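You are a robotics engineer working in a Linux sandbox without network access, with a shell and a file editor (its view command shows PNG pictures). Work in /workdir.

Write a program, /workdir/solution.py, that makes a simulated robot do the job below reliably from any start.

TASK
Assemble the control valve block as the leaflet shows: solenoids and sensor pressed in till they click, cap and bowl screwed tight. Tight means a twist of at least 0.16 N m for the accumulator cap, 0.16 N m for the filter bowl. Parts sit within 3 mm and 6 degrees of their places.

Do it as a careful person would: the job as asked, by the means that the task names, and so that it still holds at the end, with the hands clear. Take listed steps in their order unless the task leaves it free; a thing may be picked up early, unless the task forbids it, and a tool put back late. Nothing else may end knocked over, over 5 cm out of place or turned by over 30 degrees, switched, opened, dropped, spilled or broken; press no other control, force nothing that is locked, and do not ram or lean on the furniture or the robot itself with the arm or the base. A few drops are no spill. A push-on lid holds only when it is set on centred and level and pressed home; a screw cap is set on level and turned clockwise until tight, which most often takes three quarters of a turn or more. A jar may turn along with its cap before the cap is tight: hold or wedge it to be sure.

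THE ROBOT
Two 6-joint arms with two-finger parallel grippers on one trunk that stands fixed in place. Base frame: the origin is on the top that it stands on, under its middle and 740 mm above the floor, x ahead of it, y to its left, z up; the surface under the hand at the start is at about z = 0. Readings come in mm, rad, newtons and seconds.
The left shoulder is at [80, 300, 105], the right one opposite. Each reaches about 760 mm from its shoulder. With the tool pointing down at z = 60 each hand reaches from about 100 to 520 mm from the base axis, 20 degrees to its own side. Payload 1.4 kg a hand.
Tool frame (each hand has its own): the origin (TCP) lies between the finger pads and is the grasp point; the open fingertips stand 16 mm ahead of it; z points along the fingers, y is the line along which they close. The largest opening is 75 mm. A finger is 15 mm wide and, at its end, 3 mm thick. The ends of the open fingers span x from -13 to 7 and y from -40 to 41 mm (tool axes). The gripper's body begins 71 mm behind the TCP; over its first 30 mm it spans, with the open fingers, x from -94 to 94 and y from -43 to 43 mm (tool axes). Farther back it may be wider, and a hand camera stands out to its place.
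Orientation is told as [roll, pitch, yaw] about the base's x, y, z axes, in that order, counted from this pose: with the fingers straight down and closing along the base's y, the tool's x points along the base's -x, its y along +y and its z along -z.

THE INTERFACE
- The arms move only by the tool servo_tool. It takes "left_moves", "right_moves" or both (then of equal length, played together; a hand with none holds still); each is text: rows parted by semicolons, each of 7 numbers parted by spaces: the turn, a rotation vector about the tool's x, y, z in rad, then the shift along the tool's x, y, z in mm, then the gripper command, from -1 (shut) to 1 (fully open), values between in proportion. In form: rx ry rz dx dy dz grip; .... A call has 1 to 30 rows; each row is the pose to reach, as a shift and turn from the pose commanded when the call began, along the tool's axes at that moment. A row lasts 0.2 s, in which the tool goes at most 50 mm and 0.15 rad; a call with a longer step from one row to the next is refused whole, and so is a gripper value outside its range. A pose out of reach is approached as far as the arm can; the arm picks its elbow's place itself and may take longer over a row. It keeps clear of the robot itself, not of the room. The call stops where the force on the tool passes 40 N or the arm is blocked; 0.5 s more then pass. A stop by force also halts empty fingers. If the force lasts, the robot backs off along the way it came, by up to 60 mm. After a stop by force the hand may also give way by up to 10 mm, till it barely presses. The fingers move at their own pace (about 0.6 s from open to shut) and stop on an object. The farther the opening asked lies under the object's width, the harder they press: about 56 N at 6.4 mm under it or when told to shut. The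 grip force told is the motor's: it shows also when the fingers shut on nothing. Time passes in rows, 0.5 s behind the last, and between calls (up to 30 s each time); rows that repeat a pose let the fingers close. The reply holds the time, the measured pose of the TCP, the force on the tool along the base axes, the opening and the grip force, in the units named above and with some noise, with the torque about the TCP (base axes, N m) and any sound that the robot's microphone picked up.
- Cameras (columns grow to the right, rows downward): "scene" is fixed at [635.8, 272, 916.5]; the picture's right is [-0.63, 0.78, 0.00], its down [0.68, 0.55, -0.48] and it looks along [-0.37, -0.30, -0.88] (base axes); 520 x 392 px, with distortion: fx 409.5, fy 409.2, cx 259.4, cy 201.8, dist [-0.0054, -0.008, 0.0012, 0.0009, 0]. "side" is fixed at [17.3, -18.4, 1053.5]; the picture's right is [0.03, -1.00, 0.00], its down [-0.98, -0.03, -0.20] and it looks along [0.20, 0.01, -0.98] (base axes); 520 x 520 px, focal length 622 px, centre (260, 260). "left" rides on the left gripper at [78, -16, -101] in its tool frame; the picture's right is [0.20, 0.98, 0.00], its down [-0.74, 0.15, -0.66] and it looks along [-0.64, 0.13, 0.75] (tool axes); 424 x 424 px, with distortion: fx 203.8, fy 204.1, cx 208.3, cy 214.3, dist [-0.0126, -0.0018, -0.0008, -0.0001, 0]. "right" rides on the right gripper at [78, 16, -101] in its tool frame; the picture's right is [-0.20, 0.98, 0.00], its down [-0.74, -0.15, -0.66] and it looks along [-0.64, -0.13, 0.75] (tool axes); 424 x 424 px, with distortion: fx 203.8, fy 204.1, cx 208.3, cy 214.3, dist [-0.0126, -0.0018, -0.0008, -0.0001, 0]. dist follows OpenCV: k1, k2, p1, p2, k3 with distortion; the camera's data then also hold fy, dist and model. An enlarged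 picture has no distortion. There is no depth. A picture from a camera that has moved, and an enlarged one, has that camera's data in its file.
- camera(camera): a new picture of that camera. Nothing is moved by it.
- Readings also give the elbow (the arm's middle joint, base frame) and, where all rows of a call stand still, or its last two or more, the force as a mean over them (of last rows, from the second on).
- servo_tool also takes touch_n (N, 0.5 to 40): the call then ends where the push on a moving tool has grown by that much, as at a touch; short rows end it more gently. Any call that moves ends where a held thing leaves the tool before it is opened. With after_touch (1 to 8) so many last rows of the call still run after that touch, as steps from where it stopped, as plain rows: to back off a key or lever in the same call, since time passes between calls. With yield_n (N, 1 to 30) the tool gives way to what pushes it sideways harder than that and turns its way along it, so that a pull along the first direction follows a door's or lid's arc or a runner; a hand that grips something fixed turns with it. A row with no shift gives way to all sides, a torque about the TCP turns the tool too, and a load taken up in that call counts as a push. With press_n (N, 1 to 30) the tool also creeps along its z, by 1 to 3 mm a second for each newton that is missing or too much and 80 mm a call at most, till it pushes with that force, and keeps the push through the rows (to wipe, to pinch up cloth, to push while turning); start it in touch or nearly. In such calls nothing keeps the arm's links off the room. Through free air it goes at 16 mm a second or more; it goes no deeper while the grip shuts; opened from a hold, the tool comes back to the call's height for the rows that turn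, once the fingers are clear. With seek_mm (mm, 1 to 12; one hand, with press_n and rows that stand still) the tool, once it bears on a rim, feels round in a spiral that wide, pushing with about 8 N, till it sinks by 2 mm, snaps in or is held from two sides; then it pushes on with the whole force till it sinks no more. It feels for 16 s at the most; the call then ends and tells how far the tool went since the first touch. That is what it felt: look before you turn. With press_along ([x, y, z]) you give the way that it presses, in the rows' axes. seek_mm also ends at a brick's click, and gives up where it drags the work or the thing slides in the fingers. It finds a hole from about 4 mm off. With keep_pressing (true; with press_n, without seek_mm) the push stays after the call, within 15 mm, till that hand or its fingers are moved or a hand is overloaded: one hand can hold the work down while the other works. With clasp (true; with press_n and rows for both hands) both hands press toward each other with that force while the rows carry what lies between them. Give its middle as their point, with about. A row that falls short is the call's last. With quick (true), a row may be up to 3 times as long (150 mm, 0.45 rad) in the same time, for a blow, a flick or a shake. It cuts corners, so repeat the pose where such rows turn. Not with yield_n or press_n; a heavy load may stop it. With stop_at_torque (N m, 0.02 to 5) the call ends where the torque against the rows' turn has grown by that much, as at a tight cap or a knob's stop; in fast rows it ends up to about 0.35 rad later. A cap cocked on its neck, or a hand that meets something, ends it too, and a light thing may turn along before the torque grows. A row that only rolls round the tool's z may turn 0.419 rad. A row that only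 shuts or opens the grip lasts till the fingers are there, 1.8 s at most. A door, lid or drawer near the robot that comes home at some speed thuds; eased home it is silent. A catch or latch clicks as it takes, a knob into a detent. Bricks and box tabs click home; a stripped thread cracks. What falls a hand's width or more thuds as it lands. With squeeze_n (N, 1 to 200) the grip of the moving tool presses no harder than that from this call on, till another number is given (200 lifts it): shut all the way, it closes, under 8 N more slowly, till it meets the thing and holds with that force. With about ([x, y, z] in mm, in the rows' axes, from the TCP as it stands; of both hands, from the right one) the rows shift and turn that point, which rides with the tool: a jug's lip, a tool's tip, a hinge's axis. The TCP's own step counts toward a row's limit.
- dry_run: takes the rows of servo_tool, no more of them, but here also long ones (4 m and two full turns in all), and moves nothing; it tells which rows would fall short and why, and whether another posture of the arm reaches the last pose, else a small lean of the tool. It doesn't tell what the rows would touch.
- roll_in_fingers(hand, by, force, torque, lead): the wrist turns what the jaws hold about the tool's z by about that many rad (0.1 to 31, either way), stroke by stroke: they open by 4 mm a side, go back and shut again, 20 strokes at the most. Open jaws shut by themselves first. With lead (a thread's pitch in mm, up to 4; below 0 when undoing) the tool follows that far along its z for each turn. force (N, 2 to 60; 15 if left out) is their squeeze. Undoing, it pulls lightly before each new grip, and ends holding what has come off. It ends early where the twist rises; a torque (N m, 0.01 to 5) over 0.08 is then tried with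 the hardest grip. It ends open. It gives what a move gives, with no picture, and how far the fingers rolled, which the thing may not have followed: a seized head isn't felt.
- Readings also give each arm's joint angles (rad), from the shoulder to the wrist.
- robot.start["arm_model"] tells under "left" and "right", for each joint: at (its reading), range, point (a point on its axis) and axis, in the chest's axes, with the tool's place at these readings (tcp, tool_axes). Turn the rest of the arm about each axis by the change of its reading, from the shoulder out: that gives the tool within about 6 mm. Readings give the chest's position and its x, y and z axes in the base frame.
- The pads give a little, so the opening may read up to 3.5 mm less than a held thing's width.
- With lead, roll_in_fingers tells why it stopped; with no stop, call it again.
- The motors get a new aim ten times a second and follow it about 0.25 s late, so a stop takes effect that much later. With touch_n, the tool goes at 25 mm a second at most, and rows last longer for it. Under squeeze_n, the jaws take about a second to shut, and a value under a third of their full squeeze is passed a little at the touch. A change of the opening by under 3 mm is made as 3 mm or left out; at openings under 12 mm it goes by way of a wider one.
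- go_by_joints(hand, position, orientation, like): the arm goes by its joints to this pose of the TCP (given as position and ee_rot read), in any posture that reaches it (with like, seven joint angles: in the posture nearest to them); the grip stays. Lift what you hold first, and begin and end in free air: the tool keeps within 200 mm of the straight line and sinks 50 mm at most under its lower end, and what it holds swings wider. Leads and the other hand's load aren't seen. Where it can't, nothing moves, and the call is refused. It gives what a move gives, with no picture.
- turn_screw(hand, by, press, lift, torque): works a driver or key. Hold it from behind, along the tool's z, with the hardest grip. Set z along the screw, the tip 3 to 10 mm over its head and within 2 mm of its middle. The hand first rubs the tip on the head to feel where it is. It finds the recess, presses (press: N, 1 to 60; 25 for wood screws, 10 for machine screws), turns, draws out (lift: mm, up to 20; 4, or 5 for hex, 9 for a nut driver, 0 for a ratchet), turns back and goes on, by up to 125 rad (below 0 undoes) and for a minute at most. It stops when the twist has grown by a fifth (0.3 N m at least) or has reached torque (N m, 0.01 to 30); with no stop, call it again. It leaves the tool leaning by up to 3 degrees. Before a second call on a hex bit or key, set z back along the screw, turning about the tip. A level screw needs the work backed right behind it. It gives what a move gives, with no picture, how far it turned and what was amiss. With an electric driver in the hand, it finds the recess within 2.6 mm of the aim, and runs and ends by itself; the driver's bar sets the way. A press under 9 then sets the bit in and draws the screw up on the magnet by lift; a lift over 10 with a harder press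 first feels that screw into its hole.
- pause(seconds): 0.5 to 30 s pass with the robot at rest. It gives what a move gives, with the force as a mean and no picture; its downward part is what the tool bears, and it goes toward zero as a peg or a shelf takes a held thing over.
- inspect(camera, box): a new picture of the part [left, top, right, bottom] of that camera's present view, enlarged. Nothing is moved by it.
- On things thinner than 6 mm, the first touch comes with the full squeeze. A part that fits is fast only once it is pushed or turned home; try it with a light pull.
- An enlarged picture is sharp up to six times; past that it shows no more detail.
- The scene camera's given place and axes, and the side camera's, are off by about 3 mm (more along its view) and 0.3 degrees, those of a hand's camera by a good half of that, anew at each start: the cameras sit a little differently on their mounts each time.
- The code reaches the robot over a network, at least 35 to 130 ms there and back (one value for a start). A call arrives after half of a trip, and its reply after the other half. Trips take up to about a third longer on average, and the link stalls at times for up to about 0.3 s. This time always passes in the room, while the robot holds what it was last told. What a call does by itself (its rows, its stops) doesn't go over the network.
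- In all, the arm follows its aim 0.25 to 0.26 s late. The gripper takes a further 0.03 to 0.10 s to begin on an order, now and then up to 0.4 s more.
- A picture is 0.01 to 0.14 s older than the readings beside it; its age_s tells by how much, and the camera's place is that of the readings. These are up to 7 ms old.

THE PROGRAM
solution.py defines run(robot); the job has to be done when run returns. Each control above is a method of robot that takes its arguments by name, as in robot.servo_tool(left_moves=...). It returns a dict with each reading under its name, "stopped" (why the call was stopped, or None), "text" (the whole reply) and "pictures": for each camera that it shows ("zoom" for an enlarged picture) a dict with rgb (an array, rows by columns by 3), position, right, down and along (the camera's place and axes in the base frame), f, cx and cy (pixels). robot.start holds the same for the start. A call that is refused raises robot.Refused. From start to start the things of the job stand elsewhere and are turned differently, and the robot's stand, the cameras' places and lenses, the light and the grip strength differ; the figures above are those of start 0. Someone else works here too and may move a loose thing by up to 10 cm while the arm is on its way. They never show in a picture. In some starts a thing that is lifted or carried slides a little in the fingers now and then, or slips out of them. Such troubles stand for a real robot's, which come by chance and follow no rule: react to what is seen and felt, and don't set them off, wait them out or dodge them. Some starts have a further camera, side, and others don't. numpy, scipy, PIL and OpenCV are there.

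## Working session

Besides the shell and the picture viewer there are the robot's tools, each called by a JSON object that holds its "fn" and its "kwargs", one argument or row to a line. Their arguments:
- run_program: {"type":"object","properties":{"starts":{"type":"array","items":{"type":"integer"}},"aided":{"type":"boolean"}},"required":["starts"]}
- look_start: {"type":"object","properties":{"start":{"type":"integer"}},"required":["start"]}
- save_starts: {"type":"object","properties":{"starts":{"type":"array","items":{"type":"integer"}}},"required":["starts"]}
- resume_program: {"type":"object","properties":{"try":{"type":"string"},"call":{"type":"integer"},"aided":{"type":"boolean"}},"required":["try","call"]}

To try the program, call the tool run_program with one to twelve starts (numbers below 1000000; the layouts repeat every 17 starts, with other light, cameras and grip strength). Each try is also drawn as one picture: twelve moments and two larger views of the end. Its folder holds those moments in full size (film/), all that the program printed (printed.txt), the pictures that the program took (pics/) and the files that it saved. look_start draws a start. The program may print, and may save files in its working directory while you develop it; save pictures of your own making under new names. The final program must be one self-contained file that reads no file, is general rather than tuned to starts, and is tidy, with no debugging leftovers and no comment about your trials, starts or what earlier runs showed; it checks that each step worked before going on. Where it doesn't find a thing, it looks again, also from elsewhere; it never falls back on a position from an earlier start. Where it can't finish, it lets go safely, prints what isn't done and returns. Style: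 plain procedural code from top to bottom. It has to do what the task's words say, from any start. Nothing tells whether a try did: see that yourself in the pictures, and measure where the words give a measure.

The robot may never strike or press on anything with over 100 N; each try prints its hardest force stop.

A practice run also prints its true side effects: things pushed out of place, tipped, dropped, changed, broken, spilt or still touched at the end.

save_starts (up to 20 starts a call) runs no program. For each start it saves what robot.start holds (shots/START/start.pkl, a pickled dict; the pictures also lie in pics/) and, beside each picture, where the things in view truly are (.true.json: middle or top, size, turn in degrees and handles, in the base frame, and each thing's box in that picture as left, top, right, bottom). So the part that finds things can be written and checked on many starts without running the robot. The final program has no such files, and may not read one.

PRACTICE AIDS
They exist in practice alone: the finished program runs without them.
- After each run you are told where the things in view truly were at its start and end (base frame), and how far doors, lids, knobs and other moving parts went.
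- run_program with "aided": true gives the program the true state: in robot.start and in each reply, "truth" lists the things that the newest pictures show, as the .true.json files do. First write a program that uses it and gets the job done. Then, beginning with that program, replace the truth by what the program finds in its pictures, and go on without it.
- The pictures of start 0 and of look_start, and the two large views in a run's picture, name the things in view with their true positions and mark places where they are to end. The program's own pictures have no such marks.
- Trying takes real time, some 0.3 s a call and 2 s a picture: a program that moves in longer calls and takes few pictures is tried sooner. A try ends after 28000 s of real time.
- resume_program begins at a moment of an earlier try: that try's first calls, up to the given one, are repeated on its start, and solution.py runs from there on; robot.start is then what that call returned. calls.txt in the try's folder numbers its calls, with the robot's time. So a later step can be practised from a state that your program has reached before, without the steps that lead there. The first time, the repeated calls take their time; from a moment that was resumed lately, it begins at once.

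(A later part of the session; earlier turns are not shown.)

```bash
cd /workdir; cat src/b_pics.py src/b_pics2.py
```

```text
# ---------------------------------------------------------------- pictures

# A finger's corners in the tool frame; y counts outward from its pad.
FINGER = np.array([(7, 0, 17), (7, 3.5, 17), (-5, 0, 17), (-5, 3.5, 17), (7, 7.5, -6), (-25, 7.5, -6), (-25, 0, -6),
                   (8, 27, -52), (8, 2, -52), (-66, 2, -52), (-66, 27, -52), (8, 27, -68), (8, 2, -68)], float)
PALM = np.array([(x, y, z) for x in (-94, 8) for y in (-44, 44) for z in (-60, -140)], float)


def project(view, points):
    """Pixel positions of points in the base frame."""
    local = (points - view.pose[:3, 3]) @ view.pose[:3, :3]
    depth = np.maximum(local[..., 2], 1.0)
    x, y = local[..., 0] / depth, local[..., 1] / depth
    k1, k2, p1, p2 = view.dist[:4]
    r2 = np.minimum(x * x + y * y, 4.0)
    scale = 1 + k1 * r2 + k2 * r2 * r2
    return np.stack([(x * scale + 2 * p1 * x * y + p2 * (r2 + 2 * x * x)) * view.focal[0] + view.centre[0],
                     (y * scale + 2 * p2 * x * y + p1 * (r2 + 2 * y * y)) * view.focal[1] + view.centre[1]], -1)


def pixels_at(image, uv):
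    """The nearest pixels; beyond the picture, its border."""
    column = np.clip(np.rint(uv[..., 0]), 0, image.shape[1] - 1).astype(np.intp)
    row = np.clip(np.rint(uv[..., 1]), 0, image.shape[0] - 1).astype(np.intp)
    return image[row, column]


def cover(mask, view, points, margin):
    """Clear the mask where the hull of these points shows."""
    hull = cv2.convexHull(np.clip(np.rint(project(view, points)), -9000, 9000).astype(np.int32))
    cv2.fillConvexPoly(mask, hull, 0)
    cv2.polylines(mask, [hull], True, 0, max(1, int(2 * margin)))


def camera_pose(view, estimate):
    mount = estimate[ARM_TERMS[view.hand]][12:]
    return true_pose(view.hand, view.read, estimate) @ nudged(view.mount, mount)


def make_view(hand, picture):
    """A hand camera's picture with its calibrated pose and the mask of what the gripper leaves free."""
    arm = S.arms[hand]
    axes = Rotation.from_matrix(np.c_[picture['right'], picture['down'], picture['along']]).as_matrix()
    view = SimpleNamespace(
        hand=hand, read=arm.read, mount=inverse(arm.read) @ pose(picture['position'], axes),
        focal=np.array([picture['f'], picture.get('fy', picture['f'])]),
        centre=np.array([picture['cx'], picture['cy']]) - 0.5, dist=picture.get('dist', np.zeros(5)),
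        rgb=picture['rgb'].astype(np.float32), maps=None)
    view.free = np.zeros(view.rgb.shape[:2], np.uint8)
    view.free[3:-3, 3:-3] = 1
    view.pose = nudged(view.mount, S.estimate[ARM_TERMS[hand]][12:])
    margin = view.focal[0] / 100
    for side in (1, -1):
        finger = (FINGER + [0, arm.width / 2, 0]) * [1, side, 1]
        cover(view.free, view, finger[:7], margin)
        cover(view.free, view, finger[4:], margin)
    cover(view.free, view, np.r_[PALM, PALM * [1, 1.6, 1] - [0, 0, 8]], margin)
    view.pose = camera_pose(view, S.estimate)
    return view


def snap(hand, point=None, span=None):
    """A picture from a hand's camera: the whole one, or one enlarged to span so many mm about a point."""
    arm = S.arms[hand]
    if point is None:
        arm.view = make_view(hand, S.robot.camera(camera=hand)['pictures'][hand])
        return arm.view
    whole = SimpleNamespace(**vars(arm.view))
    whole.read = arm.read
    whole.pose = camera_pose(whole, S.estimate)
    size = whole.free.shape[0]
    half = np.clip(span / 2 * whole.focal[0] / ((point - whole.pose[:3, 3]) @ whole.pose[:3, 2]), 36, size / 2 - 1)
    middle = np.clip(project(whole, point), half, size - half)
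    box = [int(v) for v in (*(middle - half), *(middle + half))]
    return make_view(hand, S.robot.inspect(camera=hand, box=box)['pictures']['zoom'])


def find_edges(view, points, tangents, tints, reach):
    """For each outline point: its pixel, its normal, how far along that the picture's edge lies, and if it has one."""
    uv = project(view, points)
    along = unit(project(view, points + 0.1 * tangents) - uv)
    normal = np.c_[along[:, 1], -along[:, 0]]
    steps = np.arange(-np.ceil(reach) - 1.5, np.ceil(reach) + 1.6, 0.5)
    line = uv[:, None] + steps[:, None] * normal[:, None]
    colours = sum(cv2.remap(view.rgb, (line + k * along[:, None]).astype(np.float32), None, cv2.INTER_CUBIC)
                  for k in (-1, 0, 1)) / 3
    jump = (colours[:, 3:] - colours[:, :-3]) / (colours.mean((1, 2))[:, None, None] + 40)
    steps = (steps[3:] + steps[:-3]) / 2
    strength = np.where(tints.any(1)[:, None], np.einsum('nsc,nc->ns', jump, unit(tints)), np.linalg.norm(jump, axis=2))
    peak = (strength[:, 1:-1] >= strength[:, :-2]) & (strength[:, 1:-1] > strength[:, 2:]) & (strength[:, 1:-1] > 0.06)
    merit = peak * np.sqrt(np.abs(strength[:, 1:-1])) * np.exp(-(steps[1:-1] / reach) ** 2)
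    rows, best = np.arange(len(uv)), merit.argmax(1) + 1
    before, top, after = strength[rows, best - 1], strength[rows, best], strength[rows, best + 1]
    found = merit.max(1) > 0
    offset = steps[best] + 0.25 * (before - after) / np.minimum(before - 2 * top + after, -1e-6)
    return uv, normal, np.where(found, offset, 0.0), found


def fit_outline(views, outline, start, spread, reaches, prior=None):
    """Move a thing's pose until its outline lies on the pictures' edges.

    outline(T, eye) gives points, tangents and tints in the thing's own frame for a camera at eye. spread is the
    covariance of the pose about prior. Gives the pose, its information, and the share of the outline that matched:
    in all, and among the edges of the direction that matched least.
    """
    T, prior, stiffness = start, start if prior is None else prior, np.linalg.inv(spread)
    result = SimpleNamespace(pose=T, information=np.zeros((6, 6)), share=0.0, least=0.0, matched=0)
    for reach in reaches:
        slopes, offsets, normals, shown, facing = [], [], [], 0, 1e-6 * np.eye(2)
        for view, mask in views:
            points, tangents, tints = outline(T, view.pose[:3, 3])
            points, tangents = carry(T, points), tangents @ T[:3, :3].T
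            seen = pixels_at(mask, project(view, points)) > 0
            if seen.any():
                points = points[seen]
                zoom = (view.focal[0] / 204) ** (1 if reach > 1.5 else 0.5)
                uv, normal, offset, found = find_edges(view, points, tangents[seen], tints[seen], reach * zoom)
                slope = np.stack([((project(view, points + 0.01 * e) - uv) * normal).sum(1) for e in np.eye(3)], 1)
                slopes.append(np.c_[slope, np.cross(points - T[:3, 3], slope)][found] * 100 / zoom)
                offsets.append(offset[found] / zoom)
                normals.append(normal[found])
                shown, facing = shown + seen.sum(), facing + normal.T @ normal
        if shown < 8:
            return result
        slope, offset = np.vstack(slopes), np.concatenate(offsets)
        step, miss, pull = np.zeros(6), offset, stiffness @ difference(prior, T)
        for scale in (0.6 * reach, 0.35 * reach, 0.2 * reach, 0.2 * reach):
            weight = 1 / (1 + (miss / scale) ** 2) ** 2 / (0.5 * reach) ** 2
            information = slope.T @ (slope * weight[:, None])
            step = np.linalg.solve(information + stiffness, slope.T @ (weight * offset) + pull)
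            miss = offset - slope @ step
        T = nudged(T, step)
        good = np.vstack(normals)[np.abs(miss) < 0.45 * reach]
        result = SimpleNamespace(pose=T, information=information, share=len(good) / shown, matched=len(good),
                                 least=np.linalg.eigvals(np.linalg.solve(facing, good.T @ good)).real.min())
    return result


def spread_of(shift, angle):
    return np.diag(np.r_[np.broadcast_to(shift, 3), np.broadcast_to(angle, 3)] ** 2)


@lru_cache(None)
def rims(kind):
    return np.vstack([circle((0, 0, z), r, 12)[0] for r, z, _ in PROFILES[kind] if r])


def part_hull(kind, T):
    return carry(T, rims(kind))


def clear_mask(view, skip=None, others=()):
    """What the gripper and the known parts leave free to be seen."""
    mask = view.free.copy()
    for part in [p for p in S.parts if p is not skip and p.pose is not None] + list(others):
        if (part.pose[:3, 3] - view.pose[:3, 3]) @ view.pose[:3, 2] > 40:
            cover(mask, view, part_hull(part.kind, part.pose), view.focal[0] / 100)
    return mask


# ---------------------------------------------------------------- the block

@lru_cache(None)
def block_edges():
    plain = np.zeros(3)
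    x0, x1, y0, y1 = BLOCK_FACE
    edges = []
    for colour, (x, y) in BORES.items():
        tint = np.array(RING_TINT[colour])
        edges += [(*circle((x, y, 0), 17.4, 48), tint), (*circle((x, y, 0), 14.5, 48), -tint)]
    edges += [(*circle((*SENSOR_PORT, 0), 5.1, 16), plain),
              (*circle((*ACCUMULATOR, NECK_TOP), 13.0, 24), plain), (*circle((*FILTER, NECK_TOP), 15.1, 24), plain)]
    edges += [(*segment((x, y0 + 8, 0), (x, y1 - 8, 0), 70), plain) for x in (x0, x1)]
    edges += [(*segment((x0 + 8, y, 0), (x1 - 8, y, 0), 36), plain) for y in (y0, y1)]
    return (np.vstack([e[0] for e in edges]), np.vstack([e[1] for e in edges]),
            np.vstack([np.tile(e[2], (len(e[0]), 1)) for e in edges]))


def search_rings(view, xs, ys, yaws):
    """The block pose among those given that best lays the four coloured rings on the picture, and its merit."""
    r, g, b = np.moveaxis(np.log(view.rgb + 25), 2, 0)
    hues = {'green': g - (r + b) / 2, 'red': r - (g + b) / 2, 'blue': b - (r + g) / 2, 'yellow': (r + g) / 2 - b}
    grid = np.stack(np.meshgrid(xs, ys, [BLOCK_TOP], indexing='ij'), -1).reshape(-1, 1, 3)
    merits = np.zeros((len(yaws), len(grid)))
    for colour, centre in BORES.items():
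        hue = cv2.GaussianBlur(hues[colour], (0, 0), 0.7)
        ridge = np.minimum(cv2.morphologyEx(hue, cv2.MORPH_TOPHAT, np.ones((11, 11))), 0.35) / 0.35 * view.free
        ridge = cv2.GaussianBlur(cv2.dilate(ridge, np.ones((3, 3))), (0, 0), 1.0) * view.free
        ring = circle((*centre, 0), 16, 14)[0]
        for merit, yaw in zip(merits, yaws):
            merit += pixels_at(ridge, project(view, grid + ring @ about_z(yaw).T)).mean(1) ** 2 / 4
    k, i = np.unravel_index(merits.argmax(), merits.shape)
    return pose(grid[i, 0], about_z(yaws[k])), merits[k, i]


def seen_block(view, estimate):
    """Where the block would show in a view, by another estimate than the one that the view's pose rests on."""
    return view.pose @ inverse(camera_pose(view, estimate)) @ block_pose(estimate)


def block_slopes(view, estimate):
    """How the seen block pose changes with each term of the estimate."""
    here, slopes = seen_block(view, estimate), np.zeros((6, len(estimate)))
    for i in [0, 1, 2, *range(len(estimate))[ARM_TERMS[view.hand]]]:
        slopes[:, i] = difference(seen_block(view, estimate + 1e-5 * np.eye(len(estimate))[i]), here) / 1e-5
    return slopes


def sight_block(view, closer=(), others=()):
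    """Fit the block in a view and its enlargements and learn from it. Gives its pose as that view has it, or None."""
    views = [view, *closer]
    for each in views:
        each.pose = camera_pose(view, S.estimate)
    expected, slopes = block_pose(), block_slopes(view, S.estimate)
    joints = slopes[:, ARM_TERMS[view.hand]][:, :6] * JOINT_SCATTER
    scatter = joints @ joints.T + spread_of(0.1, 0.0007)
    spread = slopes @ S.covariance @ slopes.T + scatter
    doubt, start = np.sqrt(np.trace(spread[:2, :2])), expected
    reaches = [3, 2, 1.5, 1.2, 1]
    if doubt > 3:
        near = np.arange(-1, 1.01, 1 / 14) * min(3.5 * doubt, 42)
        start, merit = search_rings(view, S.estimate[0] + near, S.estimate[1] + near,
                                    S.estimate[2] + np.arange(-0.18, 0.19, 0.03))
        if merit < 0.25:
            return None
        reaches = [6, 6, 4] + reaches
    fit = fit_outline([(each, clear_mask(each, others=others)) for each in views], lambda T, eye: block_edges(),
                      start, 2 * spread, reaches, expected)
    if fit.matched < (200 if doubt > 3 else 60) or fit.share < 0.5:
        return None
    noise = np.linalg.inv(fit.information + 1e-3 * np.linalg.inv(spread)) + scatter
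    estimate = S.estimate
    for _ in range(3 if doubt > 3 else 1):
        slopes = block_slopes(view, estimate)
        gain = S.covariance @ slopes.T @ np.linalg.inv(slopes @ S.covariance @ slopes.T + noise)
        surprise = difference(fit.pose, seen_block(view, estimate)) + slopes @ (estimate - S.estimate)
        estimate = S.estimate + gain @ surprise
    S.estimate, S.covariance = estimate, S.covariance - gain @ slopes @ S.covariance
    seen = inverse(view.pose) @ fit.pose
    for each in views:
        each.pose = camera_pose(view, S.estimate)
    return view.pose @ seen


# ---------------------------------------------------------------- the parts' looks

@lru_cache(None)
def part_shape(kind):
    """The radius at every quarter mm of height, and points and tangents on all the part's circular edges."""
    profile = PROFILES[kind]
    radii = np.zeros(int(4 * HEIGHT[kind]) + 2)
    for (r0, z0, _), (r1, z1, _) in zip(profile, profile[1:]):
        radii[int(4 * z0) + 1:int(4 * z1) + 1] = np.linspace(r0, r1, int(4 * z1) - int(4 * z0))
    circles = [circle((0, 0, z), r, int(12 + 3 * r)) for r, z, _ in profile if r]
    return radii, np.vstack([c[0] for c in circles]), np.vstack([c[1] for c in circles])


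def in_sight(kind, points, eye):
    """Which of these points, in the part's own frame, the part itself does not hide from the eye."""
    radii = part_shape(kind)[0]
    way = points[:, None] + np.r_[0.6, 1.2, np.arange(2, 46, 1.5)][:, None] * unit(eye - points)[:, None]
    level = np.clip(np.ceil(4 * way[..., 2]), 0, len(radii) - 1).astype(np.intp)
    return (np.hypot(way[..., 0], way[..., 1]) >= radii[level] - 0.05).all(1)


def part_edges(kind, eye):
    """Points and tangents on the edges that a part shows to an eye, all in its own frame."""
    pieces = [part_shape(kind)[1:]]
    away, heading = np.hypot(*eye[:2]), np.arctan2(eye[1], eye[0])
    for (r, z0, _), (r1, z1, _) in zip(PROFILES[kind], PROFILES[kind][1:]):
        if r == r1 and 0 < r < away:
            for a in heading + np.arccos(r / away) * np.array([1, -1]):
                x, y = r * np.cos(a), r * np.sin(a)
                pieces.append(segment((x, y, z0), (x, y, z1), int((z1 - z0) / 1.2) + 1))
    points, tangents = (np.vstack(v) for v in zip(*pieces))
    seen = in_sight(kind, points, eye)
    return points[seen], tangents[seen]


def part_outline(kind, lowest=0.0):
    """A part's outline from some height up, without what the block hides."""
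    def outline(T, eye):
        points, tangents = part_edges(kind, carry(inverse(T), eye))
        seen = (points[:, 2] >= lowest) & ~behind_block(carry(T, points) + UP, eye)
        return points[seen], tangents[seen], np.zeros((seen.sum(), 3))
    return outline


@lru_cache(None)
def template(kind, elevation, upright):
    """Edge points with tangents, and face points with colours, of a part seen from +x, so many degrees up."""
    sight = about_y(-np.radians(elevation))[:, 0]
    middle = HEIGHT[kind] / 2 * UP
    points, tangents = part_edges(kind, middle + 250 * sight)
    seams = [z for (_, _, below), (_, z, above) in zip(PROFILES[kind], PROFILES[kind][1:]) if below != above]
    clear = in_sight(kind, points, middle - 900 * sight) | np.isin(points[:, 2], seams + [0, HEIGHT[kind]])
    lowest = RACK_DEPTH if kind in BORES and upright else 0
    clear &= points[:, 2] >= lowest
    edges = np.flatnonzero(clear)[np.linspace(0, clear.sum() - 1, 60).astype(int)]
    spots, colours, areas = [], [], []
    for (r0, z0, colour), (r1, z1, _) in zip(PROFILES[kind], PROFILES[kind][1:]):
        for share in (0.25, 0.5, 0.75):
            r, z = r0 + share * (r1 - r0), z0 + share * (z1 - z0)
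            ring = circle((0, 0, z), r, 19)[0]
            facing = (unit(ring * [1, 1, 0]) * (z1 - z0) + UP * (r0 - r1)) @ sight
            steep = facing > 0.3 * np.hypot(r1 - r0, z1 - z0)
            spots.append(ring)
            areas.append(r * facing * steep * (z >= lowest) * in_sight(kind, ring, middle + 250 * sight))
            colours += [colour + (' tipped' if not upright else '' if r0 == r1 else ' end')] * len(ring)
    total = np.cumsum(np.concatenate(areas))
    faces = np.searchsorted(total, (np.arange(36) + 0.5) / 36 * total[-1])
    return points[edges], tangents[edges], np.vstack(spots)[faces], np.array(colours)[faces]


def feature_maps(view):
    """Lightness and two hues against the table's colour, and the direction of edges as doubled angles."""
    if view.maps is None:
        table = np.median(pixels_at(view.rgb, table_pixels(view)), 0)
        r, g, b = np.moveaxis(np.log((cv2.GaussianBlur(view.rgb, (0, 0), 0.7) + 12) / (table + 12)), 2, 0)
        tones = np.dstack([(r + g + b) / 3, r - g, b - (r + g) / 2])
        slopes = [cv2.Sobel(tones, -1, 1 - k, k) / 8 for k in (0, 1)]
        field = ((slopes[0] + 1j * slopes[1]) ** 2).sum(2)
        field /= np.abs(field) + 0.04 ** 2
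        busy = cv2.dilate(cv2.blur(np.abs(field), (2, 2)) * view.free, np.ones((35, 35)))
        field = cv2.GaussianBlur(np.dstack([field.real, field.imag]), (0, 0), 0.8)
        bright = np.clip(0.6 * np.log(267 / (table + 12)).mean(), 0.05, 0.2)
        white = np.clip(tones[..., 0] / bright, 0, 1) * np.clip(4 * tones[..., 1] / bright, 0, 1)
        white *= tones[..., 2] > -0.35
        view.maps = SimpleNamespace(tones=tones, busy=busy, white=white, edges=field[..., 0] + 1j * field[..., 1])
    return view.maps


def table_pixels(view):
    spots = np.mgrid[60:540:8, -700:700:8, 0:1].reshape(3, -1).T.astype(float)
    uv = project(view, spots)
    good = (pixels_at(view.free, uv) > 0) & ~behind_block(spots, view.pose[:3, 3])
    good &= np.linalg.norm(spots - view.pose[:3, 3], axis=1) < 450
    return uv[good]


def behind_block(points, eye):
    """Which points the block or its plate hides from the eye."""
    back = inverse(block_pose())
    start, way = carry(back, eye), carry(back, points) - carry(back, eye) + 1e-9
    hidden = False
    for (x0, x1, y0, y1), top in ((BLOCK_FACE, 0), (BLOCK_PLATE, PLATE_TOP - BLOCK_TOP)):
        a, b = (np.array([x0, y0, -99]) - start) / way, (np.array([x1, y1, top]) - start) / way
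        enter, leave = np.minimum(a, b).max(-1), np.maximum(a, b).min(-1)
        hidden = hidden | (enter < leave) & (enter < 1) & (leave > 0)
    return hidden


def behind_parts(points, eye, skip):
    """Which points the known parts hide from the eye."""
    hidden, way = np.zeros(len(points), bool), eye - points
    length = np.hypot(way[:, 0], way[:, 1]) + 1e-6
    for x, y, radius, top in part_posts(skip):
        to = [x, y] - points[:, :2]
        along = (to * way[:, :2]).sum(1) / length
        half = np.sqrt(np.maximum(radius ** 2 + along ** 2 - (to ** 2).sum(1), 0))
        hidden |= (half > 0) & (along > 0) & (points[:, 2] + way[:, 2] * (along - half) / length < top)
    return hidden


def part_posts(skip):
    """Upright cylinders, as x, y, radius and top, round the known parts."""
    found = []
    for part in S.parts:
        if part is not skip and part.pose is not None:
            radius, height, slope = RADIUS[part.kind], HEIGHT[part.kind], np.hypot(*part.pose[:2, 2])
            for z in (np.linspace(0, height, 5) if slope > 0.1 else [height]):
                x, y, top = carry(part.pose, z * UP)
                found.append((x, y, radius, top + slope * radius))
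    return found


def uncovered(view, mask, points):
    """Which points of these laid templates show in a view."""
    eye, shown = view.pose[:3, 3], pixels_at(mask, project(view, points))
    near = behind_block(points[:, ::9] + UP, eye).any(1)
    shown[near] *= ~behind_block(points[near] + UP, eye)
    return shown


def lay_template(view, kind, middles, axis):
    """Groups of these guessed places, with the template's points and tangents laid there."""
    sight, feet = unit(view.pose[:3, 3] - middles), middles - axis * HEIGHT[kind] / 2
    sine = sight @ axis
    out = unit(sight - sine[:, None] * axis)
    frames = np.stack([out, np.cross(axis, out), 0 * out + axis], 1).astype(np.float32)
    levels = np.clip(np.rint(np.degrees(np.arcsin(np.clip(sine, -1, 1))) / 6), -14, 14).astype(int) * 6
    for level in np.unique(levels):
        group = np.flatnonzero(levels == level)
        points, tangents, spots, colours = template(kind, level, bool(axis[2] > 0.7))
        at, frame = feet[group, None], frames[group]
        yield group, at + points @ frame, tangents @ frame, at + spots @ frame, colours


# Lightness, red against green and blue against yellow, as logarithms of the ratio to the table: means and spreads.
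TONES = {
    'green': ((-1.1, -0.9, -0.1), (0.6, 0.35, 0.15)), 'red': ((-0.6, 1.15, -0.7), (0.6, 0.4, 0.3)),
    'blue': ((-0.9, -0.5, 0.95), (0.6, 0.25, 0.35)), 'yellow': ((-0.3, 0.3, -1.7), (0.5, 0.15, 0.55)),
    'dark': ((-1.35, 0.04, 0.0), (0.4, 0.08, 0.12)), 'dark end': ((-0.85, 0.07, 0.02), (0.5, 0.06, 0.08)),
    'slate': ((-1.05, -0.03, 0.09), (0.25, 0.05, 0.05)), 'slate end': ((-0.25, 0.04, 0.08), (0.45, 0.05, 0.05)),
    'steel': ((-0.55, -0.01, 0.01), (0.25, 0.05, 0.05)), 'steel end': ((0.15, 0.07, -0.02), (0.35, 0.06, 0.06)),
    'white': ((0.05, 0.08, -0.07), (0.3, 0.05, 0.08)), 'white end': ((0.43, 0.08, -0.03), (0.25, 0.06, 0.07)),
    'brass': ((-0.6, 0.2, -0.55), (0.45, 0.08, 0.25)), 'orange': ((-1.0, 0.5, -1.05), (0.3, 0.1, 0.25)),
    'olive': ((-0.7, 0.16, -0.7), (0.25, 0.07, 0.18)),
}


def worth(view, points):
    """How much a view counts at these points: most from near by, and nothing where they are hidden."""
    eye = view.pose[:3, 3]
    shown = (pixels_at(view.free, project(view, points)) > 0) & ((points - eye) @ view.pose[:3, 2] > 50)
    return (shown & ~behind_block(points, eye)) * (200 / np.maximum(np.linalg.norm(points - eye, axis=-1), 200)) ** 3


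def likeness(view, mask, kind, middles, axis):
    """How much each guessed place looks like the part in this view, and how much the view counts there."""
    maps, weight, score = feature_maps(view), worth(view, middles), np.zeros(len(middles))
    weight[weight < 0.06] = 0
    busy = np.flatnonzero((weight > 0) & (pixels_at(maps.busy, project(view, middles)) > 0.5))
    for group, points, tangents, spots, colours in lay_template(view, kind, middles[busy], axis):
        uv = project(view, points)
        along = unit(project(view, points + 0.2 * tangents) - uv) @ np.array([1, -1j])
        free = uncovered(view, mask, points)
        edges = -((pixels_at(maps.edges, uv) * along ** 2).real * free).sum(1) / (free.sum(1) + 3)
        weight[busy[group]] *= free.mean(1) ** 3
        uv = project(view, spots)
        means, spreads = np.array([TONES.get(c, TONES[c.split()[0]]) for c in colours]).transpose(1, 0, 2)
        alike = np.exp(-(((pixels_at(maps.tones, uv) - means) / spreads) ** 2).sum(2) / 8)
        faces = (colours[:, None] == np.unique(colours)).astype(float)
        free = uncovered(view, mask, spots)
        counts = free @ faces
        shares = np.log(((alike * free) @ faces + 0.3) / (counts + 0.6))
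        score[busy[group]] = np.maximum(edges, 0) * np.exp((shares * counts).sum(1) / (counts.sum(1) + 1e-9))
    return score, weight


def likeness_map(views, kind, middles, axis, skip=None):
    """The likeness over a grid of places, as a mean over the views, each allowed to be a cell off."""
    total, weights = np.zeros((2, *middles.shape[:2]))
    for view in views:
        found = likeness(view, clear_mask(view, skip), kind, middles.reshape(-1, 3), axis)
        score, weight = (v.reshape(total.shape) for v in found)
        total += weight * (score + cv2.dilate(score, np.ones((3, 3)))) / 2
        weights += weight
    return total / (weights + 0.1)


def grid_of(xs, ys, z=0.0):
    return np.stack(np.meshgrid(xs, ys, [z], indexing='ij'), -1)[:, :, 0]


def spot_parts(views, wanted, xs, ys):
    """Upright places on the table for the wanted kinds, as (kind, pose, likeness); the least doubtful go first."""
    grid = grid_of(xs, ys)
    maps = {kind: likeness_map(views, kind, grid + HEIGHT[kind] / 2 * UP, UP) for kind in set(wanted)}
    wanted, found = list(wanted), []
    while wanted:
        near = {kind: cv2.dilate(maps[kind], np.ones((5, 5))) for kind in wanted}
        leads = {kind: maps[kind] - 0.5 * np.max([near[other] * (other != kind) for other in near], 0) for kind in near}
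        kind = max(leads, key=lambda each: leads[each].max())
        best = np.unravel_index(leads[kind].argmax(), grid.shape[:2])
        found.append((kind, pose(grid[best]), maps[kind][best]))
        wanted.remove(kind)
        for other, merit in maps.items():
            merit[np.linalg.norm(grid - grid[best], axis=2) < RADIUS[kind] + RADIUS[other] + 3] = 0
    return found


def looks_like(view, kind, T, skip):
    """Whether the thing at T is of this kind, rather than of another."""
    near, axis, merits = np.arange(-6, 6.1, 1.5), T[:3, 2], {}
    for other in PROFILES:
        places = middle_of(kind, T) + grid_of(near, near, abs(axis[2]) * (HEIGHT[other] - HEIGHT[kind]) / 2)
        merits[other] = likeness_map([view], other, places, axis, skip).max()
    note('   like', kind, '%.2f %.2f' % (merits[kind], sorted(merits.values())[-2]))
    return merits[kind] >= 0.8 * max(merits.values())


def surface_grid(xs, ys):
    """A grid laid over the table, the block's plate and its face."""
    grid = grid_of(xs, ys)
    x, y, _ = np.moveaxis(carry(inverse(block_pose()), grid), 2, 0)
    for (x0, x1, y0, y1), top in ((BLOCK_PLATE, PLATE_TOP), (BLOCK_FACE, BLOCK_TOP)):
        grid[(x0 < x) & (x < x1) & (y0 < y) & (y < y1), 2] = top
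    return grid


def likely_poses(views, kind, xs, ys, tried):
    """Poses that look like a part, standing, lying or upside down, the best first; none like those already tried."""
    grid = surface_grid(xs, ys)
    odds = np.where(grid[..., 2] < BLOCK_TOP, 1.0, 0.6)
    for x, y, radius, _ in part_posts(None):
        odds[np.linalg.norm(grid[..., :2] - [x, y], axis=2) < radius + 0.6 * RADIUS[kind]] = 0
    ways = [(UP, HEIGHT[kind] / 2, 1.0), (-UP, HEIGHT[kind] / 2, 0.8)]
    ways += [(axis, RADIUS[kind], 0.9) for axis in circle((0, 0, 0), 1, 32)[0]]
    merits = np.array([share * odds * likeness_map(views, kind, grid + height * UP, axis)
                       for axis, height, share in ways])
    while True:
        for T in tried:
            apart = np.linalg.norm(grid[..., :2] - middle_of(kind, T)[:2], axis=2)
            merits[[abs(T[:3, 2] @ axis) > 0.8 for axis, _, _ in ways]] *= apart > 15
        if merits.max() < 0.06:
            return
        way, row, column = np.unravel_index(merits.argmax(), merits.shape)
        axis, height, _ = ways[way]
        tried.append(pose(grid[row, column] + height * UP - axis * HEIGHT[kind] / 2, turn(swing(UP, axis))))
        note('   candidate', kind, 'merit %.2f' % merits.max(), middle_of(kind, tried[-1]), axis)
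        yield tried[-1]


def whiteness(views, points):
    """How white the views agree that these points are."""
    total, weights = np.zeros((2, *points.shape[:-1]))
    for view in views:
        weight = worth(view, points)
        total += weight * pixels_at(feature_maps(view).white, project(view, points))
        weights += weight
    return total / (weights + 0.02)


def find_leaflet(views):
    """The pose of the middle of the leaflet's lower edge; x points away from the robot."""
    width, depth, height = LEAFLET
    across, up = np.linspace(-0.45, 0.45, 9) * width, np.linspace(0.05, 0.6, 6)
    inside = [(6 * depth / height, y, 6) for y in across]
    inside += [(t * depth, side * (width / 2 - 6), t * height) for t in up for side in (1, -1)]
    outside = [(-8, y, 0) for y in across]
    outside += [(t * depth, side * (width / 2 + 8), t * height) for t in up for side in (1, -1)]
    signs = np.r_[np.ones(len(inside)), -np.ones(len(outside))]
    centre = np.array([S.estimate[0] + 200, S.estimate[1], 0.0])
    for steps, counts in (((10, 20, 0.07), (10, 14, 6)), ((3, 5, 0.02), (4, 5, 4))):
        x, y, yaw = np.meshgrid(*[c + s * np.arange(-n, n + 1) for c, s, n in zip(centre, steps, counts)])
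        places = np.c_[x.ravel(), y.ravel(), yaw.ravel()]
        points = np.array(inside + outside) @ Rotation.from_euler('z', -places[:, 2]).as_matrix()
        white = whiteness(views, (points + places[:, None] * [1, 1, 0]).astype(np.float32))
        centre = places[(white @ signs).argmax()]
    return pose((*centre[:2], 0), about_z(centre[2]))


def find_holders(views):
    """Points on the low white holders that are bolted to the table."""
    grid = np.mgrid[40:600:6, -480:480:6, 14:15].transpose(1, 2, 3, 0)[:, :, 0] + [0, S.estimate[1], 0]
    white = (whiteness(views, grid) > 0.7).astype(np.uint8)
    points = grid[cv2.morphologyEx(white, cv2.MORPH_OPEN, np.ones((2, 2))) > 0]
    apart = [np.linalg.norm(points[:, :2] - part.pose[:2, 3], axis=1) > RADIUS[part.kind] + 6
             for part in S.parts if part.kind not in BORES and part.pose is not None]
    return points[np.all([carry(inverse(S.leaflet), points)[:, 0] < -15] + apart, 0)]
```

```bash
cd /workdir; cat src/c_move.py src/d_plan.py
```

```text
# ---------------------------------------------------------------- moving

TREMOR = 0.008 * np.array([0.5, 0.5, -1, 1, 1, 1])


def grip_value(width):
    return float(np.clip(width / 37.5 - 1, -1, 1))


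def rows_for(hand, aims):
    """The rows for tool poses as the motors read them."""
    arm = S.arms[hand]
    steps = [inverse(arm.aim) @ aim for aim in aims]
    rows = [(*turn_vector(step[:3, :3]), *step[:3, 3], grip_value(arm.grip)) for step in steps]
    return {hand + '_moves': '; '.join(' '.join('%.5f' % v for v in row) for row in rows)}


def aims_for(hand, poses):
    return [tool_pose(hand, motor_angles(hand, T)) for T in poses]


def robot_allows(hand, way, goals):
    """Whether the robot, which keeps its fingers clear of itself, would go on from this way to each of these poses."""
    way = way[::len(way) // 20 + 1]
    text = S.robot.dry_run(**rows_for(hand, aims_for(hand, way + goals)))['text']
    short = re.search(r'fall short: row ([\d, ]*\d)', text)
    if short: note('   dry', len(way), len(goals), text[:200])
    return short is None or int(short[1].split(',')[-1]) <= len(way)


def send(hand, aims, pushing=False):
    """Command tool poses, as the motors read them, one row each."""
    arm = S.arms[hand]
    reply = take_readings(S.robot.servo_tool(**rows_for(hand, aims)))
    fell_short = not pushing and np.linalg.norm(arm.read[:3, 3] - aims[-1][:3, 3]) > 12
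    arm.aim = arm.read if reply['stopped'] or fell_short else aims[-1]
    S.clicked |= re.search(r'^heard.*(snap|click)', reply['text'], re.MULTILINE) is not None
    if reply['stopped'] or fell_short or 'heard' in reply['text']: note('   !!', reply['stopped'], fell_short, re.findall('heard.*', reply['text']), arm.width, arm.force)
    if arm.held is not None and arm.width < 3:
        part, arm.held = arm.held, None
        part.last = carry(hand_pose(hand), TIP)
        raise Trouble('the %s slipped out of the fingers' % part.kind)
    return reply


def paced(start, poses, speed):
    """Rows through these poses at so many mm a row, starting and ending gently."""
    poses = [start] + list(poses)
    steps = [difference(b, a) for a, b in zip(poses, poses[1:])]
    lengths = [max(np.linalg.norm(s[:3]) / speed, np.linalg.norm(s[3:]) / min(0.14, speed / 100), 1e-6) for s in steps]
    ends = np.cumsum(lengths)
    count = int(np.ceil(ends[-1])) + (ends[-1] > 1.5)
    pace = np.ones(count)
    pace[[0, -1]] = 0.5
    rows = []
    for place in np.cumsum(pace) / pace.sum() * ends[-1]:
        i = min(np.searchsorted(ends, place), len(steps) - 1)
        rows.append(nudged(poses[i], steps[i] * (1 - (ends[i] - place) / lengths[i])))
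    return rows


def follow(hand, poses, speed=40.0):
    """Take the tool through these true poses."""
    rows = paced(S.arms[hand].aim, aims_for(hand, poses), speed)
    for first in range(0, len(rows), 30):
        reply = send(hand, rows[first:first + 30])
        if reply['stopped']:
            break
    return reply


def arc(hand, start, end):
    """Poses from start to end, swinging about the arm's base and leaning as the joints need."""
    base = arm_base(hand)
    ends = []
    for T in (start, end):
        out = carry(T, TIP) - base
        heading = np.arctan2(out[1], out[0])
        ends.append((np.array([np.hypot(*out[:2]), heading, out[2]]), about_z(-heading) @ T[:3, :3]))
    (a, Ra), (b, Rb) = ends
    yaws = [np.arctan2(-R[0, 1], R[1, 1]) for R in (Ra, Rb)]
    rest = turn_vector(about_z(-yaws[1]) @ Rb @ (about_z(-yaws[0]) @ Ra).T)
    count = int(max(np.linalg.norm(difference(end, start)[:3]) / 12, abs(yaws[1] - yaws[0]) / 0.1,
                    np.linalg.norm(rest) / 0.1)) + 1
    poses = []
    for share in np.arange(1, count) / count:
        radius, heading, height = a + share * (b - a)
        R = about_z(heading + yaws[0] + share * (yaws[1] - yaws[0])) @ turn(share * rest) @ about_z(-yaws[0]) @ Ra
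        tip = base + [radius * np.cos(heading), radius * np.sin(heading), height]
        poses.append(within_reach(hand, pose(tip - R @ TIP, R)))
    return poses + [end]


def move(hand, goal, speed=10.0):
    """Go straight to a pose near by."""
    if follow(hand, [goal], speed)['stopped']:
        raise Trouble('the %s hand was stopped' % hand)


def rise(hand, height, speed=15.0):
    """Go straight up, leaning only where the joints need it."""
    here = hand_pose(hand)
    poses = [within_reach(hand, raised(here, h)) for h in np.linspace(0, height, int(height / 10) + 2)[1:]]
    follow(hand, [T for T in poses if T is not None] or [here], speed)


def settle(hand, goal, within=0.5):
    """Stand exactly at a pose. A dying tremor frees the joints from their friction; what is left over is corrected."""
    arm, q = S.arms[hand], motor_angles(hand, goal)
    tremor = [tool_pose(hand, q + size * TREMOR) for size in (1, 1, -0.8, -0.8, 0.6, 0.6, -0.4, -0.4, 0.2, 0.2, 0, 0)]
    far = 0
    for gain in (0.9, 0.6, 0.5, 0.5, 0.5):
        if send(hand, paced(arm.aim, tremor[-1:], 10)[-18:] + tremor)['stopped']:
            raise Trouble('the %s hand was stopped' % hand)
        miss = difference(goal, hand_pose(hand))
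        far = far + 1 if np.linalg.norm(miss[:3]) > 4.5 else 0
        if far > 1:
            raise Trouble('the %s hand is held up' % hand)
        arm.aim = nudged(arm.aim, -gain * miss)
        note('   settle', miss * [1, 1, 1, 57, 57, 57])
        if np.hypot(*miss[:2]) < within and abs(miss[2]) < 3 * within:
            break


def ease_off(hand):
    arm = S.arms[hand]
    send(hand, paced(arm.aim, [arm.read], 8))


def push_down(hand, force):
    """Push straight down till something clicks or the push has grown to this force, then ease off."""
    arm, start = S.arms[hand], S.arms[hand].aim
    for depth in range(4, 81, 4):
        reply = send(hand, [raised(start, 2 - depth), raised(start, -depth)], pushing=True)
        note('   push', depth, arm.read[:3, 3] - start[:3, 3], arm.force, arm.width)
        if S.clicked or reply['stopped'] or arm.force[2] > force:
            break
    ease_off(hand)


def set_grip(hand, width):
    S.arms[hand].grip = width
    return send(hand, [S.arms[hand].aim] * 2)


def begin(robot):
    vars(S).clear()
    S.robot, S.parts, S.holders, S.leaflet, S.working = robot, [], np.zeros((0, 3)), None, 'right'
    S.shunned, S.tried_spots, S.clicked = [], [], False
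    S.arms = {hand: SimpleNamespace(grip=75.0, held=None, hold=None) for hand in HANDS}
    S.estimate = np.r_[300.0, 0.0, 0.0, ARM_GUESS, ARM_GUESS]
    S.covariance = np.diag(np.r_[15.0, 15.0, 0.06, ARM_SPREAD, ARM_SPREAD] ** 2)
    take_readings(robot.start)
    for hand, arm in S.arms.items():
        arm.aim = arm.read
        arm.view = make_view(hand, robot.start['pictures'][hand])


# ---------------------------------------------------------------- keeping clear

def box_points(low, high, counts):
    return np.stack(np.meshgrid(*[np.linspace(*v) for v in zip(low, high, counts)]), -1).reshape(-1, 3)


@lru_cache(None)
def hand_points(hand, width):
    """Points all over the fingers at this opening, the gripper's body, the wrist and the camera."""
    pieces = [box_points((-94, -44, -85), (8, 44, -62), (7, 6, 2)),
              box_points((-73, -29, -140), (-15, 29, -110), (3, 3, 2)),
              box_points((-135, -35, -205), (-10, 35, -140), (4, 3, 3)),
              box_points((25, -20, -122), (101, 20, -87), (6, 3, 3)) - [0, 17 * SIDE[hand], 0]]
    for z in (16, 11, 5, -2, -10, -19, -29, -40, -52):
        back, thick = (np.interp(-z, (-16, 6, 52), values) for values in ((-5, -25, -92), (3, 7.5, 27)))
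        row = box_points((back, width / 2, z), (7, width / 2 + thick, z), (int((7 - back) / 9) + 2, 2, 1))
        pieces += [row, row * [1, -1, 1]]
    return np.vstack(pieces)


def posts(skip=None):
    """Upright cylinders, as x, y, radius and top, round everything small that stands in the way."""
    found = [(0, 0, 32, 1100), (0, 0, 58, 60)] + [(*arm_base(hand)[:2], 52, 150) for hand in HANDS]
    found += [(*point[:2], 9, 25) for point in S.holders]
    found += [(*carry(block_pose(), (*neck, 0))[:2], 17, BLOCK_TOP + NECK_TOP) for neck in (ACCUMULATOR, FILTER)]
    return np.array(found + part_posts(skip))


def gap(points, cylinders):
    """How near these points come to the cylinders, the block, the arms' feet or the leaflet."""
    low, high = points.min(0) - 30, points.max(0) + 30
    x, y, radius, top = cylinders.T
    near = cylinders[(x + radius > low[0]) & (x - radius < high[0]) & (y + radius > low[1]) & (y - radius < high[1])
                     & (top > low[2])]
    aside = np.linalg.norm(points[:, None, :2] - near[:, :2], axis=2) - near[:, 2]
    least = np.maximum(aside, points[:, 2:] - near[:, 3]).min(initial=30.0)
    local = carry(inverse(block_pose()), points).T
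    boxes = [(local, BLOCK_FACE, 0), (local, BLOCK_PLATE, BOLT_TOP - BLOCK_TOP),
             ((points[:, 0], np.abs(points[:, 1]), points[:, 2]), ARM_FOOT, ARM_FOOT_TOP)]
    for (x, y, z), (x0, x1, y0, y1), top in boxes:
        least = min(least, np.max([x0 - x, x - x1, y0 - y, y - y1, z - top], 0).min())
    if S.leaflet is not None:
        (x, y, z), (width, depth, height) = carry(inverse(S.leaflet), points).T, LEAFLET
        face = (z * depth - x * height) / np.hypot(depth, height)
        least = min(least, np.max([face, np.abs(y) - width / 2, z - height], 0).min() - 4)
    return least


def hand_gap(hand, T, width, cylinders):
    """The room round a hand and what it holds; without cylinders, only that over the table."""
    arm = S.arms[hand]
    points = hand_points(hand, round(width))
    if arm.held is not None:
        points = np.vstack([points, part_hull(arm.held.kind, arm.hold)])
    own, points = upper_arm_gap(hand, T, points), carry(T, points)
    room = (points[:, 2] + np.where(np.linalg.norm(points - carry(T, TIP), axis=1) < 45, 12, 0)).min()
    other_arm = (*arm_base(HANDS[hand == 'left'])[:2], 60, 450)
    return room if cylinders is None else min(room, own, gap(points, np.vstack([cylinders, other_arm])))


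def route(hand, start, end, height, radius):
    """Poses from start to end by way of a height, swinging at no more than a radius."""
    ends = []
    for T in (start, end):
        T = raised(T, max(0.0, height - carry(T, TIP)[2]))
        out = (carry(T, TIP) - arm_base(hand)) * [1, 1, 0]
        excess = np.linalg.norm(out) - np.clip(np.linalg.norm(out), 170, radius)
        ends.append([T, shifted(T, -excess * unit(out))])
    stops = [start] + [within_reach(hand, T) for T in ends[0] + ends[1][::-1]] + [end]
    if any(T is None for T in stops):
        return None
    poses = [T for a, b in zip(stops, stops[1:]) for T in arc(hand, a, b)]
    return None if any(T is None for T in poses) else poses


def clear_route(hand, start, end, widths):
    """The lowest route that keeps well clear at these openings, or else the clearest; None if none will do."""
    cylinders, best, most = posts(), None, -np.inf
    needed = min([14] + [hand_gap(hand, T, w, cylinders) - 3 for T in (start, end) for w in widths])
    for radius, height in [*product((700, 400), (105, 125, 150, 175)), (330, 200)]:
        poses = route(hand, start, end, height, radius)
        if poses is not None:
            room = min(hand_gap(hand, T, w, cylinders) for T in poses for w in widths)
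            if room > most:
                best, most = poses, room
            if room >= needed:
                break
    return best if most >= min(needed, 6) else None


def detours(hand, start, end):
    """Poses to go round by: either end swung aside, and one straight ahead of the arm."""
    swung = [turned_about(raised(T, max(0.0, 140 - carry(T, TIP)[2])), arm_base(hand), angle * UP)
             for angle in (0.4, -0.4, 0.8, -0.8) for T in (end, start)]
    poses = [within_reach(hand, T) for T in swung + [stance(hand, arm_base(hand) + [220, 0, 50], 0, 0.3)]]
    return [T for T in poses if T is not None and hand_gap(hand, T, 75, posts()) > 14]


def find_way(hand, goal, width):
    """Poses through free air to a goal, for the present opening and this one; None if there is no clear way."""
    if goal is None:
        return None
    start, widths = hand_pose(hand), {S.arms[hand].width, width}
    poses = clear_route(hand, start, goal, widths)
    for via in [] if poses else detours(hand, start, goal):
        out, back = clear_route(hand, start, via, widths), clear_route(hand, via, goal, widths)
        if out and back:
            return out + back
    return poses


def travel(hand, goal, width=None):
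    """Go to a pose in free air, and change the opening on the way."""
    arm = S.arms[hand]
    poses = find_way(hand, goal, arm.width if width is None else width)
    if poses is None:
        raise Trouble('there is no clear way for the %s hand' % hand)
    arm.grip = arm.grip if width is None else width
    if follow(hand, poses)['stopped']:
        raise Trouble('the %s hand was stopped on its way' % hand)


def park(hand):
    travel(hand, stance(hand, (250, 480 * SIDE[hand], 150), 0, 0.3))


def take_turn(hand):
    """Get the other hand out of this one's way."""
    if S.working != hand:
        park(S.working)
    S.working = hand


# ---------------------------------------------------------------- choosing a grasp

# For each kind: how far from its foot the fingertips take it when it stands and when it lies, and its width there.
GRASPS = {'piston': (21, 22, 24), 'cap': (10, 19, 39), 'cartridge': (22, 30, 27), 'bowl': (24, 34, 45),
          'sensor': (23, 30, 18), 'solenoid': (21, 30, 28), **{colour: (38, 45, 8) for colour in BORES}}
WIDTH = {kind: grasp[2] for kind, grasp in GRASPS.items()}
OPENING = 14.0          # how much wider than a part the fingers come down over it
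ASKEW = {'cap': 0.35, 'bowl': 0.25, 'piston': 0.2, 'cartridge': 0.15, 'solenoid': 0.1}
LEANS = (0.37, 0.5, 0.25, 0.62, 0.1, 0.75, 0.0, -0.1, -0.2)
YAWS = sorted(np.arange(-1.8, 1.81, 0.15), key=abs)


def by_ends(hold):
    return abs(hold[1, 2]) > 0.7


def width_in(kind, ends):
    """How wide a part is between the fingers."""
    return HEIGHT[kind] if ends else WIDTH[kind]


def merit_of(hand, T, width, rises, cylinders):
    """How good a pose is to work at, by the room round the hand there and at these heights over it.

    Poses like those that the robot refused, or that were tried before, count for less.
    """
    penalty = sum(cost for whose, other, cost in S.shunned
                  if whose == hand and np.linalg.norm((T - other) * [100, 100, 100, 1]) < 25)
    if penalty == np.inf or min(reach_margin(hand, raised(T, h)) for h in rises) < 0.02:
        return -np.inf
    room = min(hand_gap(hand, raised(T, h), width, cylinders) for h in rises)
    return min(room, 15) - 3 * max(0, 6 - room) - penalty if room > 0.5 else -np.inf


def best_yaw(hand, tip, lean, width, rises, cylinders, tilt=np.zeros(3)):
    """The merit and pose of the best yaw for having the fingertips at a point."""
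    best = (-np.inf, None)
    for yaw in YAWS:
        if 15 - 3 * abs(yaw) > best[0]:
            T = turned_about(stance(hand, tip, yaw, lean), tip, tilt)
            merit = merit_of(hand, T, width, rises, cylinders) - 3 * abs(yaw)
            best = (merit, T) if merit > best[0] else best
    return best


def top_of(part):
    return part_hull(part.kind, part.pose)[:, 2].max()


def best_pick(hand, part, lean):
    """The merit and pose for taking a part that stands on either end."""
    axis, height = part.pose[:3, 2], GRASPS[part.kind][0]
    tip = carry(part.pose, (height if axis[2] > 0 else HEIGHT[part.kind] - GRASPS[part.kind][1]) * UP)
    rises = np.linspace(0, top_of(part) + 10 - tip[2], 3)
    return best_yaw(hand, tip, lean, WIDTH[part.kind] + OPENING, rises, posts(skip=part),
                    swing(UP, axis * np.sign(axis[2])))


def best_place(hand, part, seat, height, lean, spare=0.0):
    """The merit and pose for putting a part in its seat, held so high and with this lean, with some reach to spare."""
    foot, cylinders = carry(block_pose(), seat.place + seat.home * UP), posts(skip=part)
    beside = cylinders[np.linalg.norm(cylinders[:, :2] - foot[:2], axis=1) > 3]
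    rises = (max(0, BLOCK_TOP + 18 - foot[2] - height), seat.first - seat.home + 20 + spare)
    return best_yaw(hand, foot + height * UP, lean, WIDTH[part.kind] + 8, rises, beside)


def plan_carry(part, seat):
    """The hand and its pose for taking a standing part so that it can go straight to its seat, or None."""
    best, most = None, -np.inf
    for lean in LEANS if tilt_of(part.pose) < 0.5 else ():
        for hand in HANDS:
            cost = 12 * abs(lean - LEANS[0]) + np.linalg.norm(carry(block_pose(), seat.place) - arm_base(hand)) / 100
            if 30 - cost > most:
                merit, pick = best_pick(hand, part, lean)
                if merit + 15 - cost > most:
                    merit += best_place(hand, part, seat, GRASPS[part.kind][0], lean, 15)[0] - cost
                    best, most = ((hand, pick), merit) if merit > most else (best, most)
    return best


def lying_pick(part, way, lean, roll, ends):
    """The tool pose for taking a lying part across or by its ends, leaning along it and rolled about it; or None."""
    point = carry(part.pose, (HEIGHT[part.kind] / 2 if ends else GRASPS[part.kind][1]) * UP)
    R = turn(roll * way) @ about_z(np.arctan2(way[1], way[0]) + ends * np.pi / 2) @ about_y(-lean) @ DOWN
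    lowest = 3 + 6 * abs(R[2, 0]) + (width_in(part.kind, ends) + OPENING) / 2 * abs(R[2, 1])
    deeper = min(5.0, point[2] - part_hull(part.kind, part.pose)[:, 2].min() - lowest)
    return pose(point + deeper * turn(roll * way) @ -UP - R @ TIP, R) if deeper > -1.5 else None


def best_lying_pick(hand, part, way, lean, rolls, ends):
    """The merit and pose of the best of these rolls for taking a lying part."""
    best, cylinders, width = (-np.inf, None), posts(skip=part), width_in(part.kind, ends) + OPENING
    for roll in rolls:
        T = lying_pick(part, way, lean, roll, ends)
        merit = -np.inf if T is None else merit_of(hand, T, width, (0, 20, 40), cylinders) - 12 * abs(roll) - 20 * ends
        best = (merit, T) if merit > best[0] else best
    return best


def picks(part):
    """All ways to take a part however it stands or lies, as (hand, pose), the roomiest first."""
    axis, leans = part.pose[:3, 2], (0.7, 0.6, 0.78, 0.5, 0.37, 0.15, 0.0, -0.2, -0.4, -0.55, -0.63, -0.7)
    if abs(axis[2]) > 0.7:
        found = [(*best_pick(hand, part, lean), hand) for hand, lean in product(HANDS, leans)]
    else:
        grasps = [(lean, (0, 0.25, -0.25, 0.5, -0.5), False) for lean in leans]
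        grasps += [(0, [roll], True) for roll in np.arange(-0.9, 0.91, 0.15)]
        found = [(*best_lying_pick(hand, part, way, *grasp), hand)
                 for hand, grasp, way in product(HANDS, grasps, (axis, -axis))]
    return [(hand, T) for merit, T, hand in sorted(found, key=lambda each: -each[0]) if merit > -np.inf]


def free_spots(hand, part):
    """Clear places on the table that this hand reaches well; first the roomy, near the block and not yet tried."""
    def cost(spot):
        tried = sum(np.linalg.norm(spot - other) < 60 for other in S.tried_spots)
        return np.linalg.norm(spot - block_pose()[:3, 3]) - 4 * gap(spot + outer, cylinders) + 100 * tried

    spots, cylinders = grid_of(*table_grid(35)).reshape(-1, 3), posts(skip=part)
    away = np.linalg.norm((spots - arm_base(hand))[:, :2], axis=1)
    spots = spots[(230 < away) & (away < 430) & (spots[:, 0] > 130)]
    inner, outer = (circle((0, 0, 5), radius, 12)[0] for radius in (25, 70))
    return sorted([spot for spot in spots if gap(spot + inner, cylinders) > 28], key=cost)


def landings(hand, part, hold, quarters, first=()):
    """Ways to set a part, held so, on the table, as ((spot, yaw), tool pose); those given come first.

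    It ends so many quarter turns from upright. A squat part may be let go a little askew, to keep the hand clear.
    """
    lean, slack = np.arctan2(-hold[0, 2], -hold[2, 2]), ASKEW.get(part.kind, 0)
    lean -= quarters * np.copysign(np.pi / 2, lean)
    lean += np.clip(np.clip(lean, -0.7, 0.8) - lean, -slack, slack)
    lean, possible = (0.2, quarters == 1) if by_ends(hold) else (lean, abs(lean) < 1.1)
    width, cylinders = width_in(part.kind, by_ends(hold)) + OPENING, posts(skip=part)
    level = stance(hand, np.zeros(3), 0, lean)
    height = -part_hull(part.kind, level @ hold)[:, 2].min()
    if possible and hand_gap(hand, raised(level, height), width, None) > 7:
        for spot, yaw in chain(first, product(free_spots(hand, part), YAWS)):
            T = stance(hand, spot + height * UP, yaw, lean)
            if merit_of(hand, T, width, (0, 40), cylinders) > 7:
                yield (spot, yaw), T


def at_rest(kind, T):
    """The pose in which a part comes to rest on the table when it is let go at T."""
    axis = UP * np.sign(T[2, 2]) if abs(T[2, 2]) > 0.7 else unit(T[:3, 2] * [1, 1, 0])
    T = turned_about(T, middle_of(kind, T), swing(T[:3, 2], axis))
    return raised(T, -part_hull(kind, T)[:, 2].min())


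def imagine(part, T, test):
    """What a test gives for the part at another pose."""
    before, part.pose = part.pose, T
    result = test()
    part.pose = before
    return result


def plan_shift(part, seat, quarters):
    """The hand, its pose for taking a part, and a way to set it down: upright, or on its side to be stood up next."""
    def serves():
        return plan_shift(part, seat, 0) if quarters else plan_carry(part, seat)

    tries = 0
    for hand, pick in picks(part):
        hold = inverse(pick) @ part.pose
        for way, T in islice(landings(hand, part, hold, quarters), 0, 48, 6):
            tries += 1
            if tries < 40 and imagine(part, at_rest(part.kind, T @ hold), serves):
                return hand, pick, quarters, way
    return None


def over_pick(hand, part, pick):
    """The pose from which the hand comes down to take a part."""
    return within_reach(hand, raised(pick, max(top_of(part) + 25, 70) - carry(pick, TIP)[2]))


def plan_fetch(part, seat):
    """The best plan for a part that the robot allows: the hand, its pose, and the way to set it down, if any."""
    for _ in range(250):
        plan = plan_carry(part, seat) or plan_shift(part, seat, 0) or plan_shift(part, seat, 1)
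        if plan is None:
            break
        hand, pick = plan[:2]
        width = width_in(part.kind, by_ends(inverse(pick) @ part.pose)) + OPENING
        take_turn(hand)
        if S.arms[hand].grip != width:
            set_grip(hand, width)
        way = find_way(hand, over_pick(hand, part, pick), width)
        around = [shifted(pick, step) for step in circle((0, 0, -2), 5, 6)[0]]
        descent = [raised(pick, h) for h in np.linspace(top_of(part) + 10 - carry(pick, TIP)[2], 0, 3)]
        allowed = way is not None and robot_allows(hand, way, descent + around)
        S.shunned.append((hand, pick, 15 if allowed else np.inf))
        if allowed:
            return plan
    raise Trouble('the %s cannot be reached' % part.kind)
```

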